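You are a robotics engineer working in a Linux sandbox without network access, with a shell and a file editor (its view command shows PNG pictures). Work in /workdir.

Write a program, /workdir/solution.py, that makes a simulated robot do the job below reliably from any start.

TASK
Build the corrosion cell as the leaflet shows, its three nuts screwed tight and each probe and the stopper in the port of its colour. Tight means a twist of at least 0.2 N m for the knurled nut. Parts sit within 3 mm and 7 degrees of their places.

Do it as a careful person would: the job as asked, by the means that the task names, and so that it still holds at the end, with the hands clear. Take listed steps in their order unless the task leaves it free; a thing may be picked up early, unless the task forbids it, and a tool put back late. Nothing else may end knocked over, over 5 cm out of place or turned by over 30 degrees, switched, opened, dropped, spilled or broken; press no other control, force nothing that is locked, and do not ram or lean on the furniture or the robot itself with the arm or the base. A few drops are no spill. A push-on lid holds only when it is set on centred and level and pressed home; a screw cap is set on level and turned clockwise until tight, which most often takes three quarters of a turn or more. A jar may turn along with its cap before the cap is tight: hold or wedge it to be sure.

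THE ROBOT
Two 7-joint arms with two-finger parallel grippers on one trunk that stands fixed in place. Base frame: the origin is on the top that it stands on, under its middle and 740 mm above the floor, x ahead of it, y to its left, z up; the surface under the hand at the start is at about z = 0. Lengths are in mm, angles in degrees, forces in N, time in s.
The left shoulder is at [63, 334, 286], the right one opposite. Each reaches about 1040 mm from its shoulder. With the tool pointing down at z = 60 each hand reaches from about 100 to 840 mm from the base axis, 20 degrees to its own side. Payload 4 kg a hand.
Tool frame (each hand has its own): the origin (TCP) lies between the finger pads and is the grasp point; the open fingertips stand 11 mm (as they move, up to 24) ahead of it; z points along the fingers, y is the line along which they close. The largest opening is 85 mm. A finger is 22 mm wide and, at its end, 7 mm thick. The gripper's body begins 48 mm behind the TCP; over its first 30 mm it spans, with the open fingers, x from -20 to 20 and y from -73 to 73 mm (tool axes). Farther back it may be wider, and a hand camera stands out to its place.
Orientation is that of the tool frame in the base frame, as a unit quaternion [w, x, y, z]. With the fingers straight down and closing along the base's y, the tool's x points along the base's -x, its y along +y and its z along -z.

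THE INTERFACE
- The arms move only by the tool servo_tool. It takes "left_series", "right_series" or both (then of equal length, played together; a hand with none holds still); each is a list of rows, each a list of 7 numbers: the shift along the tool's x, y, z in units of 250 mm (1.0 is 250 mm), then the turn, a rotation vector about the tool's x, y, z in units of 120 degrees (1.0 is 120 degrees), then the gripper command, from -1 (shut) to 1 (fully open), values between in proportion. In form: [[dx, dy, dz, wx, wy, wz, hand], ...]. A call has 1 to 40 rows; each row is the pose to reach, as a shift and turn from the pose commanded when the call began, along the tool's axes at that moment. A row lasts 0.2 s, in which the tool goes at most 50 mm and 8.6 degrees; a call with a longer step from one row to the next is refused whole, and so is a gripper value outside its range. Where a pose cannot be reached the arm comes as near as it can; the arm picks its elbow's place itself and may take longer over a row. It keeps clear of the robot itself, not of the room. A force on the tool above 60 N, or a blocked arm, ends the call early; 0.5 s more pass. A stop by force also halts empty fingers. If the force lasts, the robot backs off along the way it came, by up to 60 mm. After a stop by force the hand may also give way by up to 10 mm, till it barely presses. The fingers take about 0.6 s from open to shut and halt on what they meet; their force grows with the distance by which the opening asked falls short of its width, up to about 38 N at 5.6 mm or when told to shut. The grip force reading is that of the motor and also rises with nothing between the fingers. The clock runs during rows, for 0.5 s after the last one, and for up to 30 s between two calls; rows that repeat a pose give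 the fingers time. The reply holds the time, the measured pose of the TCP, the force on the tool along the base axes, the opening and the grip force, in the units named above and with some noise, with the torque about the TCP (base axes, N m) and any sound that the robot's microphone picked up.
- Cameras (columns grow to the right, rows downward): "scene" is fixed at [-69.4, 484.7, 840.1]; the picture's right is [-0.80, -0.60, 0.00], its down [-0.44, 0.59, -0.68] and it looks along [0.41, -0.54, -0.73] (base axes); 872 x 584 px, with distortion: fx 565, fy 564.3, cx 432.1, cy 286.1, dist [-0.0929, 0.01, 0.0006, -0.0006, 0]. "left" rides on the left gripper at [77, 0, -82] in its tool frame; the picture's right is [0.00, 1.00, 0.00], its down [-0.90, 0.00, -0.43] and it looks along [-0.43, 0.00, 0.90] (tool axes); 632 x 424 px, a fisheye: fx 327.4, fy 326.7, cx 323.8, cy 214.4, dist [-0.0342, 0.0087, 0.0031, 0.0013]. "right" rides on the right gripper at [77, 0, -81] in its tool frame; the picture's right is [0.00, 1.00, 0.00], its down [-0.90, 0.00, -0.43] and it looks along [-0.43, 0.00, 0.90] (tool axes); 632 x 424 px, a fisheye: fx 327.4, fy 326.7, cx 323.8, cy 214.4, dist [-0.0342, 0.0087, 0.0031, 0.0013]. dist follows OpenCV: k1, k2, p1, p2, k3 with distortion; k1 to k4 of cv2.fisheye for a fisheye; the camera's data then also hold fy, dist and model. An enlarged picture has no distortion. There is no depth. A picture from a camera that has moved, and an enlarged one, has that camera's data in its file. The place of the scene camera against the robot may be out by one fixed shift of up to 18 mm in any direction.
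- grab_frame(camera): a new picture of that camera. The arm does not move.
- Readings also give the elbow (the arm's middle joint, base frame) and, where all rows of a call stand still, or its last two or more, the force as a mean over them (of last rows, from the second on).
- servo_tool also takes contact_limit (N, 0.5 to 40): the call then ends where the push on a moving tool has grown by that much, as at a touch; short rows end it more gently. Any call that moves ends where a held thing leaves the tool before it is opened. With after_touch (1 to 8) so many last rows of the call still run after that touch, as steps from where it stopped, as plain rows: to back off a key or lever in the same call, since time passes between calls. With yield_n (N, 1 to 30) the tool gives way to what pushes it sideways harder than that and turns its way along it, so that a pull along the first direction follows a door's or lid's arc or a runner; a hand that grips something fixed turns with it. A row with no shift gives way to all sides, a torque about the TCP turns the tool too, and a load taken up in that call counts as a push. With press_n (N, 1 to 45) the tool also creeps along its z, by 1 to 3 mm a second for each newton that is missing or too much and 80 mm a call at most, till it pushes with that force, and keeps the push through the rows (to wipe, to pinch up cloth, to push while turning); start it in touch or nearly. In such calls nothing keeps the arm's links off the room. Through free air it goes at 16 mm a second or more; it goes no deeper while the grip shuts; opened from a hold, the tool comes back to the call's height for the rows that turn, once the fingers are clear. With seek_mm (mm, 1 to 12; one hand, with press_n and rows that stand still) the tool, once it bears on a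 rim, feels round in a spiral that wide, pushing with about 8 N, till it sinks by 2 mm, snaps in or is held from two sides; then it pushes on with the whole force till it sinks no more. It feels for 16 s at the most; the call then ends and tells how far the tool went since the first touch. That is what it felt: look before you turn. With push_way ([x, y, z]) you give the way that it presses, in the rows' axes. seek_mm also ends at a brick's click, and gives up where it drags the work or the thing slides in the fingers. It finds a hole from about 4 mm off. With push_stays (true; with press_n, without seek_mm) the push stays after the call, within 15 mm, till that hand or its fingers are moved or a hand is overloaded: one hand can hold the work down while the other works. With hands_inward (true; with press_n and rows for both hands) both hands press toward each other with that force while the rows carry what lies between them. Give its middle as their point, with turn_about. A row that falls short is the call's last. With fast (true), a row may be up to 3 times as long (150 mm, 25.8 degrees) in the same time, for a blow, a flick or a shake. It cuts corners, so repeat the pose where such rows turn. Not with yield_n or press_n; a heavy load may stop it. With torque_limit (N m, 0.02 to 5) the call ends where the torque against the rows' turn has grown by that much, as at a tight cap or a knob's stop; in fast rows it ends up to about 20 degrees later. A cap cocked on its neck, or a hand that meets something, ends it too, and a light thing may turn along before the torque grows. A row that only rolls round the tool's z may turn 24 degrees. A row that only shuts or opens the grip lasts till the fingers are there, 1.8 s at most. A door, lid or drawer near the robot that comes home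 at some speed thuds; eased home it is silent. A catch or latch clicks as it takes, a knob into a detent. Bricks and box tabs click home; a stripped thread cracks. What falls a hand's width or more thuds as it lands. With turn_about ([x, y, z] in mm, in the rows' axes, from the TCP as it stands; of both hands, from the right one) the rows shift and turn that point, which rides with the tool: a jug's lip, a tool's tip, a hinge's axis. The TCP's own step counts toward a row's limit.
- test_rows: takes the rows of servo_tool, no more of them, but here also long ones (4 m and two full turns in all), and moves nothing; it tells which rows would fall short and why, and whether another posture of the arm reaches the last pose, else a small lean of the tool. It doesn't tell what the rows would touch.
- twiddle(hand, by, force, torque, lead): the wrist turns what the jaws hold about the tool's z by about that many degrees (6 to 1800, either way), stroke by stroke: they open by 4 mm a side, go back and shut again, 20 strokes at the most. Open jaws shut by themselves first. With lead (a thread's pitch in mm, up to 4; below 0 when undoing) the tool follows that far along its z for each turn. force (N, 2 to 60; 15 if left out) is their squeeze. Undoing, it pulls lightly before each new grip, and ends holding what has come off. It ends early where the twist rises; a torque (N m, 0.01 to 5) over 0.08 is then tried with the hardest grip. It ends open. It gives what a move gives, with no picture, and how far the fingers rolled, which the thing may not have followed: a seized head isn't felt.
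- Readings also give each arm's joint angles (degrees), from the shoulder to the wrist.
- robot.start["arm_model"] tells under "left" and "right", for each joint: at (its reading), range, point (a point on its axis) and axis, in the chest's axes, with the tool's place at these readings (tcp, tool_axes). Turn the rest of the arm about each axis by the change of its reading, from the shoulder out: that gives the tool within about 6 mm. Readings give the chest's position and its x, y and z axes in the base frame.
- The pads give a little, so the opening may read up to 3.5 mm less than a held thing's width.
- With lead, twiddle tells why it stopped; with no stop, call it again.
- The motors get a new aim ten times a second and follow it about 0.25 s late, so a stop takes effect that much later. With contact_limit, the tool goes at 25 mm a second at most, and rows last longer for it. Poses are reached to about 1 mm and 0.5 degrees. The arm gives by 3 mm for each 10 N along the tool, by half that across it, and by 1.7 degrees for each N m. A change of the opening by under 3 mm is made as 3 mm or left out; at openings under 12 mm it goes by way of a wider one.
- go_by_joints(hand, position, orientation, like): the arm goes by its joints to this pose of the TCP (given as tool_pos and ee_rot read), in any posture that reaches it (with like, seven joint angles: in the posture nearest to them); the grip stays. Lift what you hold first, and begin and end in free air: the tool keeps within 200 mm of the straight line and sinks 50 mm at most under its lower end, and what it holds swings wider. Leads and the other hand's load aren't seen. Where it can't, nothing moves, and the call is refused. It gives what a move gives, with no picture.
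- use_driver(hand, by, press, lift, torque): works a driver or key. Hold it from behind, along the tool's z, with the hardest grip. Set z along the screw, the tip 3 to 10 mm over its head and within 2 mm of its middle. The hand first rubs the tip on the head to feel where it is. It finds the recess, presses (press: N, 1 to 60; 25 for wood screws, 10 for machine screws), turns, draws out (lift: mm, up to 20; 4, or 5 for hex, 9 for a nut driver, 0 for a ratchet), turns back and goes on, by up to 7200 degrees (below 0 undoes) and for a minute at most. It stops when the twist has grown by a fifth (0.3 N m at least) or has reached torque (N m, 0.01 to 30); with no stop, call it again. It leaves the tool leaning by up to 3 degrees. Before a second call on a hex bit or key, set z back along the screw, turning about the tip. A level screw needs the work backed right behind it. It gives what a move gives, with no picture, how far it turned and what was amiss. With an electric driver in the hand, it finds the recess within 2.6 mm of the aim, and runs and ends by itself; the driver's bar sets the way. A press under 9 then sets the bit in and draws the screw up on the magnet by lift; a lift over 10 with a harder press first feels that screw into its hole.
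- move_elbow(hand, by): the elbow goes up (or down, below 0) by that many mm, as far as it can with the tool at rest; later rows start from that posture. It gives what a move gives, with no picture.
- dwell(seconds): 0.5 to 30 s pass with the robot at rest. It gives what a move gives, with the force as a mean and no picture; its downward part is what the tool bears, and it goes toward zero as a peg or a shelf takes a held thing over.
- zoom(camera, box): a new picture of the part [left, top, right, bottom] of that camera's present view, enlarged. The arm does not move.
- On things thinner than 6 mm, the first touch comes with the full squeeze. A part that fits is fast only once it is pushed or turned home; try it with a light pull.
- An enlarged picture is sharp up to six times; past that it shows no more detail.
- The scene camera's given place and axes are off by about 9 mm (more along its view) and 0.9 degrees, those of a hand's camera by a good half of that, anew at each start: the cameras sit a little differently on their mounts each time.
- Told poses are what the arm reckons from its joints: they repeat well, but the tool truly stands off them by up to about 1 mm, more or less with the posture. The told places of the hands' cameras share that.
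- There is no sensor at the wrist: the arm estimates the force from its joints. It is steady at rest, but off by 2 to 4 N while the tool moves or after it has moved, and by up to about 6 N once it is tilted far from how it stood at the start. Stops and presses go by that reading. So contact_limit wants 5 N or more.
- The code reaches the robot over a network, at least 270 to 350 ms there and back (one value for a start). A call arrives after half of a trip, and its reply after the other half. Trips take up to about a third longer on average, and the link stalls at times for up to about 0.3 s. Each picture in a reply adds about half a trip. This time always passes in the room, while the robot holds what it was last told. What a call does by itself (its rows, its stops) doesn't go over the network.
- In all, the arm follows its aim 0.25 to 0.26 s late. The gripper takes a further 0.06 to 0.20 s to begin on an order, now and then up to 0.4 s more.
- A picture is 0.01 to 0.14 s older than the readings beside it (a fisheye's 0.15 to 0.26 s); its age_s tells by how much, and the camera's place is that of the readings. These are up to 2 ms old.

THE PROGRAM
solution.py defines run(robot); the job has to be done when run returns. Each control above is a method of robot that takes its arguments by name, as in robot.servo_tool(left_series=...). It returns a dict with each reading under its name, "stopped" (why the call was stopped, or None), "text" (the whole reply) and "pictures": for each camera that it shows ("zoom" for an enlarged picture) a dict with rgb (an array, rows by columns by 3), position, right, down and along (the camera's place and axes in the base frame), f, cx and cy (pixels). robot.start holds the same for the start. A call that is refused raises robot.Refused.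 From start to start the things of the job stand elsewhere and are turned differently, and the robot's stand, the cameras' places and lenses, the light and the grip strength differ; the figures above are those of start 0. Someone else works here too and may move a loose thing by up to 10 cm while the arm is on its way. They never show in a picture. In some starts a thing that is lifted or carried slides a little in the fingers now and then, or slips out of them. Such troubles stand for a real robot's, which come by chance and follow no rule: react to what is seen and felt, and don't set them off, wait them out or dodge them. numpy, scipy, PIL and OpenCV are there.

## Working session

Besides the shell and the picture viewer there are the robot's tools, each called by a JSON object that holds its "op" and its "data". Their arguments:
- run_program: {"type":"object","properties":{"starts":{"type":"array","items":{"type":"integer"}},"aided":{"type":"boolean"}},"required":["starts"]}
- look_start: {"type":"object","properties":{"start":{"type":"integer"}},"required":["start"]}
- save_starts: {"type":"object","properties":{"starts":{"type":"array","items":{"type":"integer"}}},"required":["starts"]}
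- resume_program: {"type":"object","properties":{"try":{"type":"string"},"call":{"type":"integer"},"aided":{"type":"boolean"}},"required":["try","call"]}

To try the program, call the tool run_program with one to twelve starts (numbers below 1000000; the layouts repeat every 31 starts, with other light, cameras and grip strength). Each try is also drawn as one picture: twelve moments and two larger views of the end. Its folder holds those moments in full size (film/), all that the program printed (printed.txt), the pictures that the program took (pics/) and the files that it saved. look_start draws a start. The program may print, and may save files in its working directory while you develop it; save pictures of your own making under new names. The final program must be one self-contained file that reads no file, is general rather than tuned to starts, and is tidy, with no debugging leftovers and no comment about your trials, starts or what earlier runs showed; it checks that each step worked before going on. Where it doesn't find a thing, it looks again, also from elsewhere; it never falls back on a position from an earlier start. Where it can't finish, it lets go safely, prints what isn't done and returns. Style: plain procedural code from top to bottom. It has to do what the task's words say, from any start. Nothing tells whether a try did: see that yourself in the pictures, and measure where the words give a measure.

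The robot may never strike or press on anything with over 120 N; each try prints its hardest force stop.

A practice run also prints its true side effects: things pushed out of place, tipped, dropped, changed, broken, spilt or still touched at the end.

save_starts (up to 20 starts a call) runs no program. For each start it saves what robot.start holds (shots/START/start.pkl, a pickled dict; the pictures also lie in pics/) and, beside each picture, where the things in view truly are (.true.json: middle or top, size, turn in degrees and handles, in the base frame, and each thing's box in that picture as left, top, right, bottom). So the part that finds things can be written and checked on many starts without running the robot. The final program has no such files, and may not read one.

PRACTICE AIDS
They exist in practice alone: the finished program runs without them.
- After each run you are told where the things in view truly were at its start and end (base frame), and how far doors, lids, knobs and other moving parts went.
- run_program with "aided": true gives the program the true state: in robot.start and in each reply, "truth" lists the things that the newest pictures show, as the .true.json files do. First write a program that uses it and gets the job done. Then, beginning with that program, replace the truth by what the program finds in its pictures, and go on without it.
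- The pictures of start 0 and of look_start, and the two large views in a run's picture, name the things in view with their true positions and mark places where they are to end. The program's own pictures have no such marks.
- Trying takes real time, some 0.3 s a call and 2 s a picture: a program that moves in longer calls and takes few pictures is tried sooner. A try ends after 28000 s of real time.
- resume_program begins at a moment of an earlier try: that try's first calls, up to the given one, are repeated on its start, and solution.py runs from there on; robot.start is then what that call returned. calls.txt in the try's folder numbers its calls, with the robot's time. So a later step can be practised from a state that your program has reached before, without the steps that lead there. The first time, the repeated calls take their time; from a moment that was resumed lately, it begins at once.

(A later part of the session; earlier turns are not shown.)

```bash
cd /workdir; cat dev/log.py dev/sum.py dev/t_dry.py dev/off.py; cat /tmp/t4.py; nproc; free -g
```

```text
import pickle, time, traceback
TRUTH=[None]; _LOG=open('log.txt','w'); _META=[]; _TAG=[('start',)]; _T0=time.time()
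def _fmt(x):
    if isinstance(x,SimpleNamespace): return '{'+' '.join(f'{k}={_fmt(v)}' for k,v in vars(x).items())+'}'
    if isinstance(x,(float,np.floating)): return '%.2f'%x
    if isinstance(x,dict): return ' '.join(f'{k}={_fmt(v)}' for k,v in x.items())
    if isinstance(x,list): return '['+' '.join(map(_fmt,x))+']'
    if isinstance(x,np.ndarray): return str(x.round(2).tolist())
    return str(x)
def note(*a):
    if a[0] not in('fit','candidate','mount','carry','plan'): _TAG[0]=a
    print('## %.0f %.0f'%(state.now['clock'],time.time()-_T0),*map(_fmt,a),file=_LOG,flush=True)
def _set_truth(r):
    t=r.get('truth')
    if t is not None: TRUTH[0]=t['things'] if isinstance(t,dict) else t
_ask=ask; _N=[0]
def ask(method,**k):
    h=k.get('hand') or k.get('camera') or ('left' if 'left_series' in k else 'right' if 'right_series' in k else None)
    opts={a:b for a,b in k.items() if a not in('left_series','right_series','hand','like','orientation')}
    try: r=_ask(method,**k)
    except state.robot.Refused as e:
        print('   REFUSED',method,h,_fmt(opts)[:200],str(e)[:300],file=_LOG,flush=True); raise
    _N[0]+=1
    extra=[l[:260] for l in r['text'].split('\n') if l and not l.startswith(('left_','right_','chest','clock','truth','left joints','right joints'))]
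    if method=='grab_frame':
        _set_truth(r)
        tag=_TAG[0]; nm=tag[1] if len(tag)>1 and isinstance(tag[1],str) else ''
        if TRUTH[0] and nm in state.things:
            th=state.things[nm]; key={'probe':nm.replace('first ','').replace('second ',''),'base':'cell base'}.get(th.kind,th.kind)
            c=[t for t in TRUTH[0] if t['name'].endswith(key) and (th.kind=='probe' or t['name']!='gas tube')]
            c.sort(key=lambda t:np.linalg.norm(np.array(t['centre'])-tool_pose(h)[0]))
            print('   truth',len(_META),[(t['centre'],t['yaw'],t['tilt'],t['foot_top_z']) for t in c[:1]],file=_LOG,flush=True)
    elif method=='test_rows':
        if 'every row' not in r['text']: print('  ',_N[0],'test_rows',r['text'][:400],file=_LOG,flush=True)
    elif method!='dwell' and h:
        print('  ',_N[0],method[:5],h[0],r[h+'_tool_pos'],'F',r[h+'_wrist_force'],'Tz',r[h+'_torque'][2],'w',r[h+'_width'],r[h+'_grasp_force'],'j',[round(v) for v in r[h+'_joint angles']],{a:b for a,b in opts.items() if a!='position'} or '',extra or '',file=_LOG,flush=True)
    return r
_make_view=make_view
def make_view(hand,picture,p,width):
    _META.append(dict(tag=tuple(_fmt(x) if not isinstance(x,(str,int,float)) else x for x in _TAG[0]),hand=hand,picture={k:v for k,v in picture.items() if k!='rgb'},p=list(p),width=width,truth=TRUTH[0],call=_N[0],mount=state.mounts[hand].copy(),things={n:(t.kind,t.at.copy(),t.axes.copy(),{'in_port':t.in_port}) for n,t in state.things.items()}))
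    print('   view',len(_META)-1,file=_LOG,flush=True)
    cv2.imwrite('v%03d.png'%(len(_META)-1),picture['rgb'][...,::-1])
    pickle.dump(_META,open('meta.pkl','wb'))
    return _make_view(hand,picture,p,width)
_run=run
def run(robot):
    _set_truth(robot.start)
    try: _run(robot)
    except Exception:
        traceback.print_exc(file=_LOG); _LOG.flush(); print('CRASH')
    note('end')
import sys,re,collections,numpy as np
SUP=collections.defaultdict(list)
for run in sys.argv[1:]:
    L=open(f'/workdir/runs/{run}/log.txt').read().split('\n'); out=[]; tag=''; touch=[]; grip=0; last=''
    for l in L:
        if l.startswith('##'):
            w=l.split(' ',3); t=w[1]; b=w[3]
            if b.startswith('fit '):
                m=re.match(r'fit (.*?) \[(.*?)\] \[(.*?)\] (\S+) (\S+) (\S+)',b); n=m[1].split()[-1]; d=np.array(eval(m[3])); s=float(m[6])
                k='probe' if n in('electrode','stopper','probe') or m[1]=='gas tube' else n
                SUP[k+'@'+tag].append(s)
                least={"base":.55,"holder":.4,"leaflet":.3,"lid":.45,"tube":.2,"disc":.42,"cap":.5,"nut":.47,"probe":.4}[k]
                if s<least: out.append(f'{t}:low({k}@{tag} {s})')
                elif np.linalg.norm(d)>2.5 and tag!='take45': out.append(f'{t}:jump({k}@{tag} {d.round(1).tolist()} {s})')
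            elif b.startswith('touch'):
                z=eval(b[b.index('['):])[2]
                if abs(z)>1.5: out.append(f'{t}:{b}')
            elif b.startswith(('find_again','gains','still')): out.append(f'{t}:{b}')
            elif b.startswith('enter') and not b.endswith('(0, 0)'): out.append(f'{t}:{b}')
            if not b.startswith(('fit','candidate','mount','carry','plan')): tag=b.split()[0]+(b.split()[-1] if b.startswith('take') else ''); last=b
        else:
            m=re.search(r' w (\S+) (\S+) ',l)
            if m and float(m[1])>3: grip=max(grip,float(m[2]))
            if 'left the tool' in l: out.append(f'{t}:SLIP({last} at {re.search(r"\[.*?\]",l)[0]})')
            elif 'REFUSED' in l or 'Error' in l or 'crack' in l or 'test_rows' in l or 'fall short' in l or 'fell short' in l: out.append(f'{t}:'+l.strip()[:170])
            elif 'stopped' in l and 'as much as was asked' not in l: out.append(f'{t}:'+l[l.index('stopped'):][:130])
            elif 'stopped' in l and not (tag=='enter'): out.append(f'{t}:contact({last})')
    print(run,'grip',grip,'|',' '.join(out)[:1500],'\n')
print(' '.join(f'{k}:{min(v):.2f}/{np.median(v):.2f}' for k,v in sorted(SUP.items())))
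# dry run of the task logic with a kinematic stand-in for the robot and perfect sight
import sys,time,pickle,os,re,json,glob
for f in ('p0_head.py','p1_motion.py','p2_plan.py','p3_camera.py','p4_find.py','p5_task.py'): exec(compile(open('/workdir/src/'+f).read(),f,'exec'))
_src=open('/workdir/dev/p4_aided_old.py').read(); exec(_src[:_src.index('def is_table')].replace("new_thing('nut',c)","new_thing(NUTS[0],c)").replace("new_thing('probe',c+rod*UP)","new_thing([n for n in PROBES if n.endswith(k)][0],c+rod*UP)"))
def truth_things(s):
    seen=[]
    for f in glob.glob(f'/workdir/shots/{s}/**/*.true.json',recursive=True):
        t=json.load(open(f)); seen+=_things_from(t['things'] if isinstance(t,dict) else t)
    out={}
    for k,t in seen:
        if any(apart(t.at,o.at)<5 and o.kind==t.kind for o in out.values()): continue
        names=[n for n in (NUTS if k=='nut' else [n for n in PROBES if n.endswith(k)] if t.kind=='probe' else [k]) if n not in out]
        if names: t.name=names[0]; out[names[0]]=t
    return out
class Fake:
    class Refused(Exception): pass
    def __init__(s):
        s.pose={h:around(h,0,350,400) for h in HANDS}; s.w=dict.fromkeys(HANDS,85.); s.t=0; s.start=s.reply(); s.n=0
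    def reply(s):
        r={'clock':s.t,'stopped':None,'text':''}
        for h in HANDS:
            x,y,z,w=Rotation.from_matrix(s.pose[h][1]).as_quat(); r.update({h+'_tool_pos':list(s.pose[h][0]),h+'_ee_rot':[w,x,y,z],h+'_width':s.w[h],h+'_grasp_force':20,h+'_torque':[0,0,0.3*(len(state.studs)==3 and thread_left(list(state.studs)[-1])<0.2) if hasattr(state,'studs') else 0]})
        return r
    def servo_tool(s,left_series=None,right_series=None,contact_limit=None):
        h='left' if left_series else 'right'; rows=np.array(left_series or right_series); p,R=s.pose[h]; assert len(rows)<=40
        d=np.diff(np.vstack([np.zeros(7),rows]),axis=0); assert np.linalg.norm(d[:,:3],axis=1).max()*250<=50,d
        for r in d: assert np.linalg.norm(r[3:6])*120<=(8.6 if np.abs(r[[0,1,3,4]]).max()>1e-9 else 24),r
        r=rows[-1]; s.pose[h]=(p+R@r[:3]*250-(R[:,2]*3 if contact_limit in(8,) or (contact_limit==12 and s.w[h]==26.5) else 0),R@turn(r[3:6],120)); s.w[h]=(r[6]+1)*42.5 if r[6]>-1 else SHAPES[state.things[CUR[0]].kind].width; s.t+=0.2*len(rows)+1; s.n+=1
        for r in rows:
            q=(p+R@r[:3]*250,R@turn(r[3:6],120)); dist=np.linalg.norm(q[0]-WRIST_TO_TCP*q[1][:,2]-SHOULDER[h]); j=posture(h,*q)
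            if not 255<dist<725 or abs(j[5])>115 or abs(j[6])>170: W.add((CUR[0],int(round(dist,-1)),int(round(j[5],-1)),int(round(j[6],-1))))
        return s.reply()
    def go_by_joints(s,hand,position,orientation,like):
        w,x,y,z=orientation; s.pose[hand]=(np.array(position),Rotation.from_quat([x,y,z,w]).as_matrix()); s.t+=4; s.n+=1; return s.reply()
    def test_rows(s,**k): return {'text':''}
CUR=['disc']; W=set()
def note(*a):
    if len(a)>1 and isinstance(a[1],str) and a[1] in state.things: CUR[0]=a[1]
    if a[0]=='carry': L.append('%s r%.0f z%.0f b%.0f%s'%(a[1][:7],a[3]/50+abs(a[4])/100-a[2]+0.5*(a[5]!=a[6]),*a[3:5],' late'*int(a[5]!=a[6])))
def look(h): return None
def sight(*a): return True
sight_held=sight_height=sight
def survey():
    state.things=truth_things(S); assert len(state.things)==16,sorted(state.things)
    feet=[rows[rows[:,2]<25] for rows in [robot_body(),*map(body,state.things.values())]]; state.table,state.begun=ConvexHull(np.vstack(feet)[:,:2]).equations,True
if __name__=='__main__':
  for S in map(int,sys.argv[1:]):
    L=[]; W=set(); t0=time.time(); r=Fake()
    try: run(r)
    except AssertionError as e: print('ASSERT',str(e)[:300])
    print(S,'%.0fs cpu, %.0fs %d calls'%(time.time()-t0,r.t,r.n),'|'.join(L),W or '',flush=True)
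import sys,time,pickle,os,re
sys.path.insert(0,'/workdir/dev')
for f in ('p0_head.py','p1_motion.py','p2_plan.py','p3_camera.py','p4_find.py'):
    if os.path.exists('/workdir/src/'+f): exec(compile(open('/workdir/src/'+f).read(),f,'exec'))
from truth import *
from show import tile
np.set_printoptions(precision=2,suppress=True,linewidth=200)
RUNS=['011_start%d'%s for s in (1,2,3,6,7,10,11,12,14,18)]
def note(*a): pass
def load(run,cal=True):
    state.M=pickle.load(open(f'/workdir/runs/{run}/meta.pkl','rb')); state.run=run
    state.mounts={h:np.zeros(6) for h in HANDS}; state.calibrated=dict.fromkeys(HANDS,False); state.things={}; state.table_tone={}; state.begun=False
    f=f'/workdir/runs/{run}/mounts.pkl'
    if cal and os.path.exists(f): state.mounts=pickle.load(open(f,'rb')); state.calibrated=dict.fromkeys(HANDS,True)
    elif cal and np.any(state.M[-1]['mount']):
        for m in state.M: state.mounts[m['hand']]=m['mount']
        state.calibrated=dict.fromkeys(HANDS,True)
    return state.M
def view(i):
    m=state.M[i]; pic=dict(m['picture']); pic['rgb']=cv2.imread(f'/workdir/runs/{state.run}/v{i:03d}.png')[...,::-1].copy()
    return make_view(m['hand'],pic,m['p'],m['width'])
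def things_at(i):
    out={}
    for n,v in state.M[i]['things'].items():
        out[n]=new_thing(n,v[1],0 if np.ndim(v[2]) else v[2])
        if np.ndim(v[2]): out[n].axes=v[2]
        if len(v)>3: vars(out[n]).update(v[3])
    return out
def tags(pat): return [i for i,m in enumerate(state.M) if re.search(pat,' '.join(map(str,m['tag'])))]
def draw(v,thing,size=None):
    e=seen_edges(thing,v)[0]; al=outline(thing,thing.axes.T@(v.eye-thing.at)); uv=project(v,on(thing,e[:,:3])); a=project(v,on(thing,al[:,:3]))
    c=(a.min(0)+a.max(0))/2; half=(a.max(0)-a.min(0)).max()/2*1.15+6; size=size or 300; k=size/2/half
    A=np.array([[k,0,size/2-k*c[0]],[0,k,size/2-k*c[1]]]); im=cv2.warpAffine(v.picture['rgb'][...,::-1].copy(),A,(size,size),flags=cv2.INTER_CUBIC)
    for q in uv@A[:,:2].T+A[:,2]: cv2.circle(im,tuple(np.rint(q*16).astype(int)),12,(255,0,255),-1,cv2.LINE_AA,4)
    return im
__name__='x'
exec(open('/workdir/dev/t_dry.py').read())
np.set_printoptions(precision=0,suppress=True)
for S in range(20):
    T=truth_things(S)
    for n,t in T.items():
        if t.kind in('nut','cap','disc','tube','lid'):
            d=min(apart(t.at,s) for s in SHOULDER.values())
            if d<135: print(S,n,t.at[:2],'d%.0f'%d,end=' | ')
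print()
S=14; state.things=truth_things(S)
for n,t in state.things.items(): print(n[:9],t.at[:2],round(yaw_of(t)),end='; ')
name='second nut'; at=state.things[name].at; rows=obstacles([name,'disc','cap','tube','lid']); print()
for hand in HANDS:
  for lean in (0,8,-8,15,-15,25,-25,35,-35,45,-45,55,65):
    best=[]
    for h in np.arange(-180,180,5.):
        p,R=grip_pose('nut',at,h,lean)
        if 262<np.linalg.norm(wrist_of(hand,p,R))<715: best.append((clearance(p,R,26.5+12,way_in('nut',at,R),rows),h,strain(hand,p,R),twist_of(hand,p,R)))
    if best: print(hand,lean,*np.array(sorted(best)[::-1][:3]))
2
               total        used        free      shared  buff/cache   available
Mem:               3           0           3           0           0           3
Swap:              0           0           0
```

```bash
cd /workdir; grep -n "^##" runs/013_start0/log.txt | awk 'NR>48' | cut -c1-170 | head -70
```

```text
101:## 159 176 plan disc {hand=right lean=0 side=1 take=20.00 leave=60.00 goal={at=[325.88, -120.79, 14.0] yaw=None entry=4.00 seat=True} cost=7.91}
107:## 208 207 take disc 45
110:## 209 209 fit disc [211.91, 123.51, 0.0] [-0.04, -1.07, 0.0] 0.00 0.00 0.90
112:## 214 211 take disc 0
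115:## 215 213 fit disc [211.99, 123.29, 0.0] [0.08, -0.22, 0.0] 0.00 0.00 0.84
118:## 220 216 gripped disc
120:## 222 219 lifted disc
123:## 224 221 fit disc [211.75, 122.75, 110.81] [-0.06, -0.13, 0.51] 0.00 0.11 0.96
124:## 224 221 carry disc -14.61 169.26 0 73.38 73.38
128:## 232 229 after disc
129:## 232 229 find_again disc
133:## 238 232 cal right 330 0
136:## 244 237 cal right 330 70
139:## 255 244 cal right 330 -70
141:## 256 245 still there disc [239.43, 66.51, 141.01] 0.11
142:## 256 247 candidate disc [248.89, 63.57, 0.0] 0.00 0.63 0.67
143:## 256 247 candidate disc [323.38, -114.98, 14.0] 0.00 0.60 0.71
144:## 256 247 candidate disc [578.94, -19.48, 104.0] 0.00 0.22 0.31
145:## 256 247 candidate disc [403.75, -275.02, 100.0] 0.00 0.26 0.38
146:## 256 247 candidate disc [410.5, -312.45, 100.0] 0.00 0.22 0.39
147:## 256 247 candidate disc [430.27, -395.75, 100.0] 0.00 0.21 0.37
148:## 256 247 candidate disc [375.7, -280.87, 100.0] 0.00 0.18 0.38
149:## 256 247 plan disc {hand=right lean=0 side=1 take=60.00 leave=60.00 goal={at=[325.88, -120.79, 14.0] yaw=None entry=4.00 seat=True} cost=16.65}
153:## 268 254 take disc 45
156:## 270 255 fit disc [327.67, -117.12, 14.0] [4.29, -2.14, 0.0] 0.00 0.00 0.56
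158:## 274 258 take disc 0
161:## 276 260 fit disc [328.34, -115.68, 14.0] [0.67, 1.44, 0.0] 0.00 0.00 0.77
166:## 286 266 plan disc {hand=right lean=0 side=1 take=-20.00 leave=60.00 goal={at=[325.88, -120.79, 14.0] yaw=None entry=4.00 seat=True} cost=19.52}
171:## 296 273 take disc 45
174:## 298 274 fit disc [329.82, -122.04, 14.0] [1.48, -6.35, 0.0] 0.00 0.00 0.50
176:## 300 275 plan disc {hand=right lean=0 side=1 take=-20.00 leave=60.00 goal={at=[325.88, -120.79, 14.0] yaw=None entry=4.00 seat=True} cost=12.62}
181:## 306 279 take disc 45
184:## 308 280 fit disc [329.81, -122.39, 14.0] [-0.01, -0.35, 0.0] 0.00 0.00 0.55
186:## 312 283 take disc 0
189:## 314 285 fit disc [330.88, -123.06, 14.0] [1.07, -0.67, 0.0] 0.00 0.00 0.84
194:## 323 291 plan disc {hand=right lean=0 side=1 take=60.00 leave=60.00 goal={at=[325.88, -120.79, 14.0] yaw=None entry=4.00 seat=True} cost=15.78}
199:## 334 299 take disc 45
202:## 335 301 fit disc [327.65, -117.44, 14.0] [-3.23, 5.62, 0.0] 0.00 0.00 0.57
204:## 337 302 plan disc {hand=right lean=0 side=1 take=60.00 leave=60.00 goal={at=[325.88, -120.79, 14.0] yaw=None entry=4.00 seat=True} cost=11.62}
209:## 343 306 take disc 45
212:## 345 308 fit disc [327.68, -117.21, 14.0] [0.03, 0.24, 0.0] 0.00 0.00 0.56
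214:## 350 310 take disc 0
217:## 351 312 fit disc [328.17, -115.68, 14.0] [0.48, 1.52, 0.0] 0.00 0.00 0.78
222:## 360 318 plan disc {hand=right lean=0 side=1 take=-20.00 leave=60.00 goal={at=[325.88, -120.79, 14.0] yaw=None entry=4.00 seat=True} cost=19.37}
227:## 371 325 take disc 45
230:## 373 327 fit disc [329.87, -122.1, 14.0] [1.7, -6.42, 0.0] 0.00 0.00 0.55
232:## 375 328 plan disc {hand=right lean=0 side=1 take=-20.00 leave=60.00 goal={at=[325.88, -120.79, 14.0] yaw=None entry=4.00 seat=True} cost=12.60}
237:## 381 332 take disc 45
240:## 383 333 fit disc [329.86, -122.66, 14.0] [-0.0, -0.56, 0.0] 0.00 0.00 0.57
242:## 387 336 take disc 0
245:## 388 337 fit disc [331.1, -123.02, 14.0] [1.24, -0.36, 0.0] 0.00 0.00 0.80
250:## 398 342 plan disc {hand=right lean=0 side=1 take=70.00 leave=60.00 goal={at=[325.88, -120.79, 14.0] yaw=None entry=4.00 seat=True} cost=16.05}
255:## 409 349 take disc 45
258:## 411 350 fit disc [326.82, -116.96, 14.0] [-4.28, 6.07, 0.0] 0.00 0.00 0.62
260:## 412 351 plan disc {hand=right lean=0 side=1 take=60.00 leave=60.00 goal={at=[325.88, -120.79, 14.0] yaw=None entry=4.00 seat=True} cost=12.21}
265:## 419 355 take disc 45
268:## 421 356 fit disc [327.56, -117.1, 14.0] [0.73, -0.15, 0.0] 0.00 0.00 0.59
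270:## 426 359 take disc 0
273:## 427 361 fit disc [328.42, -116.01, 14.0] [0.86, 1.1, 0.0] 0.00 0.00 0.71
280:## 443 370 end
```

```bash
cd /workdir; awk '/over first nut|over second nut|over third nut/{f=1} f{print} /after .* nut/{f=0}' runs/013_start5/log.txt | grep -v "view " | cut -c1-230 | head -70
```

```text
## 815 699 over third nut
   truth 92 [([363.0, 93.0, 178.0], 132.0, 0, [170.0, 186.0])]
## 816 701 fit third nut [363.93, 93.49, 170.76] [0.02, 0.1, 0.03] 19.78 0.23 0.91
## 816 701 fit lid [297.92, 93.91, 94.52] [2.66, 0.8, 0.26] -89.35 0.00 0.84
   389 servo r [366.4, 95.1, 158.0] F [0.9, 1.1, 1.8] Tz 0.15 w 26.9 41.5 j [50, 37, -7, 83, 5, 60, -8] {'contact_limit': 12} 
## 820 703 enter third nut (0, 0)
   truth 93 [([366.0, 95.0, 139.0], 132.0, 0, [131.0, 147.0])]
## 821 706 fit third nut [366.58, 94.92, 131.34] [0.05, 0.03, 0.08] 19.78 0.23 0.89
## 821 706 fit lid [297.93, 93.98, 94.33] [0.01, 0.06, -0.19] -89.35 0.00 0.81
   392 servo r [367.2, 94.5, 147.2] F [1.1, 0.5, 1.4] Tz 0.2 w 26.9 41.6 j [50, 38, -7, 84, 5, 59, -8] {'contact_limit': 12} ["stopped in row 9 (right hand): the force on the tool changed by as much as was asked; the commanded pos
## 824 709 touch third nut [0.6, -0.47, 10.31]
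   truth 94 [([366.0, 95.0, 128.0], 132.0, 2, [120.0, 137.0])]
## 825 711 fit third nut [367.07, 94.65, 121.11] [0.04, 0.17, 0.17] 20.04 0.14 0.91
## 825 711 fit lid [298.13, 93.86, 94.43] [0.19, -0.11, 0.1] -89.61 0.00 0.89
   395 servo r [367.3, 94.7, 157.8] F [-0.4, 0.9, -0.2] Tz 0.08 w 26.9 41.6 j [50, 37, -7, 83, 5, 60, -8]  
   396 servo r [366.2, 95.5, 158.2] F [-0.1, 0.9, -0.3] Tz 0.13 w 26.9 41.7 j [50, 37, -7, 83, 5, 60, -8] {'contact_limit': 12} 
## 829 714 enter third nut (0, 0)
   truth 95 [([365.0, 95.0, 139.0], 132.0, 2, [131.0, 148.0])]
## 830 717 fit third nut [366.22, 95.46, 131.84] [0.05, 0.1, 0.12] 20.04 0.14 0.92
## 830 717 fit lid [298.02, 94.1, 94.28] [-0.11, 0.24, -0.15] -89.38 0.00 0.83
   399 servo r [366.8, 94.1, 146.2] F [0.8, 0.2, 0.2] Tz -0.07 w 26.9 41.5 j [50, 38, -7, 84, 5, 59, -8] {'contact_limit': 12} ["stopped in row 9 (right hand): the force on the tool changed by as much as was asked; the commanded p
## 833 720 touch third nut [0.13, -0.65, 9.66]
   truth 96 [([365.0, 94.0, 127.0], 133.0, 2, [119.0, 136.0])]
## 834 724 fit third nut [366.27, 94.49, 120.21] [0.08, 0.1, 0.17] 20.04 0.28 0.92
## 834 724 fit lid [297.92, 94.04, 94.26] [-0.09, -0.05, -0.02] -89.60 0.00 0.92
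   402 servo r [366.1, 95.3, 158.5] F [1.7, -0.7, -0.7] Tz -0.03 w 26.9 41.6 j [50, 37, -7, 83, 5, 60, -8]  
   403 servo r [366.6, 93.6, 157.1] F [1.5, -0.2, -0.7] Tz 0.04 w 26.9 41.6 j [50, 37, -7, 83, 5, 60, -8] {'contact_limit': 12} 
## 838 727 enter third nut (1.5, 0)
   truth 97 [([365.0, 93.0, 138.0], 133.0, 2, [129.0, 146.0])]
## 839 730 fit third nut [366.64, 93.94, 131.15] [0.04, 0.08, 0.14] 20.04 0.14 0.93
## 839 730 fit lid [298.12, 93.96, 94.49] [0.2, -0.09, 0.23] -89.36 0.00 0.87
   406 servo r [367.3, 94.9, 146.7] F [0.8, -0.3, 1.5] Tz 0.13 w 26.9 40.9 j [50, 38, -7, 84, 5, 59, -8] {'contact_limit': 12} ["stopped in row 8 (right hand): the force on the tool changed by as much as was asked; the commanded p
## 842 733 touch third nut [0.65, 0.45, 10.26]
   truth 98 [([366.0, 95.0, 129.0], 133.0, 4, [120.0, 138.0])]
## 843 736 fit third nut [367.67, 95.4, 121.95] [0.17, 0.06, 0.7] 19.52 0.10 0.87
## 843 736 fit lid [298.22, 93.85, 94.39] [0.1, -0.11, -0.1] -89.58 0.00 0.92
   409 servo r [367.9, 95.7, 156.8] F [0.2, -0.7, 1.7] Tz -0.02 w 26.9 41.8 j [50, 37, -7, 83, 5, 60, -8]  
   410 servo r [366.5, 94.1, 157.0] F [0.6, -0.7, 1.7] Tz 0.12 w 26.9 41.9 j [50, 37, -7, 83, 5, 60, -8] {'contact_limit': 12} 
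## 846 739 enter third nut (-1.5, 0)
   truth 99 [([366.0, 94.0, 138.0], 134.0, 4, [129.0, 147.0])]
## 848 741 fit third nut [366.76, 94.59, 131.69] [0.1, 0.1, 0.24] 20.14 0.09 0.89
## 848 741 fit lid [297.94, 93.87, 94.3] [-0.28, 0.02, -0.09] -89.30 0.00 0.84
   413 servo r [366.1, 93.4, 135.7] F [3.0, -0.3, 7.0] Tz 0.11 w 26.9 41.9 j [50, 38, -7, 85, 5, 57, -8] {'contact_limit': 12} 
## 851 746 touch third nut [-0.0, -0.83, 0.39]
   414 servo r [366.1, 93.4, 135.7] F [1.2, 0.2, 1.7] Tz 0.2 w 40.0 0.0 j [50, 38, -7, 85, 5, 57, -8]  
   415 servo r [365.3, 92.5, 242.9] F [1.1, 1.1, -0.1] Tz 0.09 w 40.0 0.1 j [50, 32, -8, 76, 4, 73, -7]  
## 855 750 after third nut
## 993 929 over first nut
   truth 106 [([273.0, 157.0, 179.0], -31.0, 0, [171.0, 187.0])]
## 994 932 fit first nut [272.53, 157.21, 171.48] [0.03, 0.01, -0.01] 109.89 0.14 0.88
## 994 932 fit lid [295.88, 93.64, 94.17] [-0.19, 0.37, -0.38] -89.43 0.00 0.95
   462 servo l [271.9, 157.6, 157.7] F [0.2, -0.3, 0.1] Tz 0.11 w 26.9 41.8 j [49, 8, 11, 130, -2, 42, 4] {'contact_limit': 12} 
## 997 935 enter first nut (0, 0)
   truth 107 [([273.0, 157.0, 139.0], -31.0, 0, [130.0, 147.0])]
## 999 938 fit first nut [271.76, 157.71, 130.99] [0.03, -0.0, 0.01] 109.89 0.14 0.88
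## 999 938 fit lid [295.88, 93.68, 94.05] [-0.0, 0.04, -0.12] -89.45 0.00 0.95
   465 servo l [271.6, 157.6, 137.2] F [-0.7, 0.5, 10.3] Tz 0.04 w 26.9 41.5 j [48, 11, 11, 132, -3, 37, 5] {'contact_limit': 12} 
## 1002 943 touch first nut [-0.41, 0.06, 0.24]
   466 servo l [271.6, 157.7, 137.1] F [0.4, -0.7, 1.3] Tz 0.04 w 39.7 0.0 j [48, 11, 11, 132, -3, 37, 5]  
   467 servo l [271.3, 157.7, 244.0] F [0.9, -1.4, 0.3] Tz -0.14 w 39.7 0.1 j [49, -1, 10, 120, 0, 61, 1]  
## 1006 949 after first nut
## 1138 1148 over second nut
   truth 114 [([274.0, 29.0, 178.0], 97.0, 0, [170.0, 186.0])]
## 1139 1150 fit second nut [272.89, 29.6, 170.52] [-0.05, -0.05, 0.04] 69.84 0.16 0.80
## 1139 1150 fit lid [296.57, 93.48, 94.25] [0.66, -0.43, 0.51] -89.65 0.00 0.92
   513 servo l [274.0, 28.9, 158.5] F [1.5, -1.5, 1.4] Tz -0.02 w 26.9 41.7 j [57, 19, 4, 114, -2, 47, -2] {'contact_limit': 12} 
## 1142 1153 enter second nut (0, 0)
   truth 115 [([275.0, 28.0, 139.0], 97.0, 0, [131.0, 147.0])]
## 1143 1155 fit second nut [273.69, 29.07, 131.51] [-0.0, -0.03, -0.01] 69.84 0.16 0.80
## 1143 1155 fit lid [296.51, 93.35, 94.3] [-0.06, -0.13, 0.05] -89.58 0.00 0.90
```

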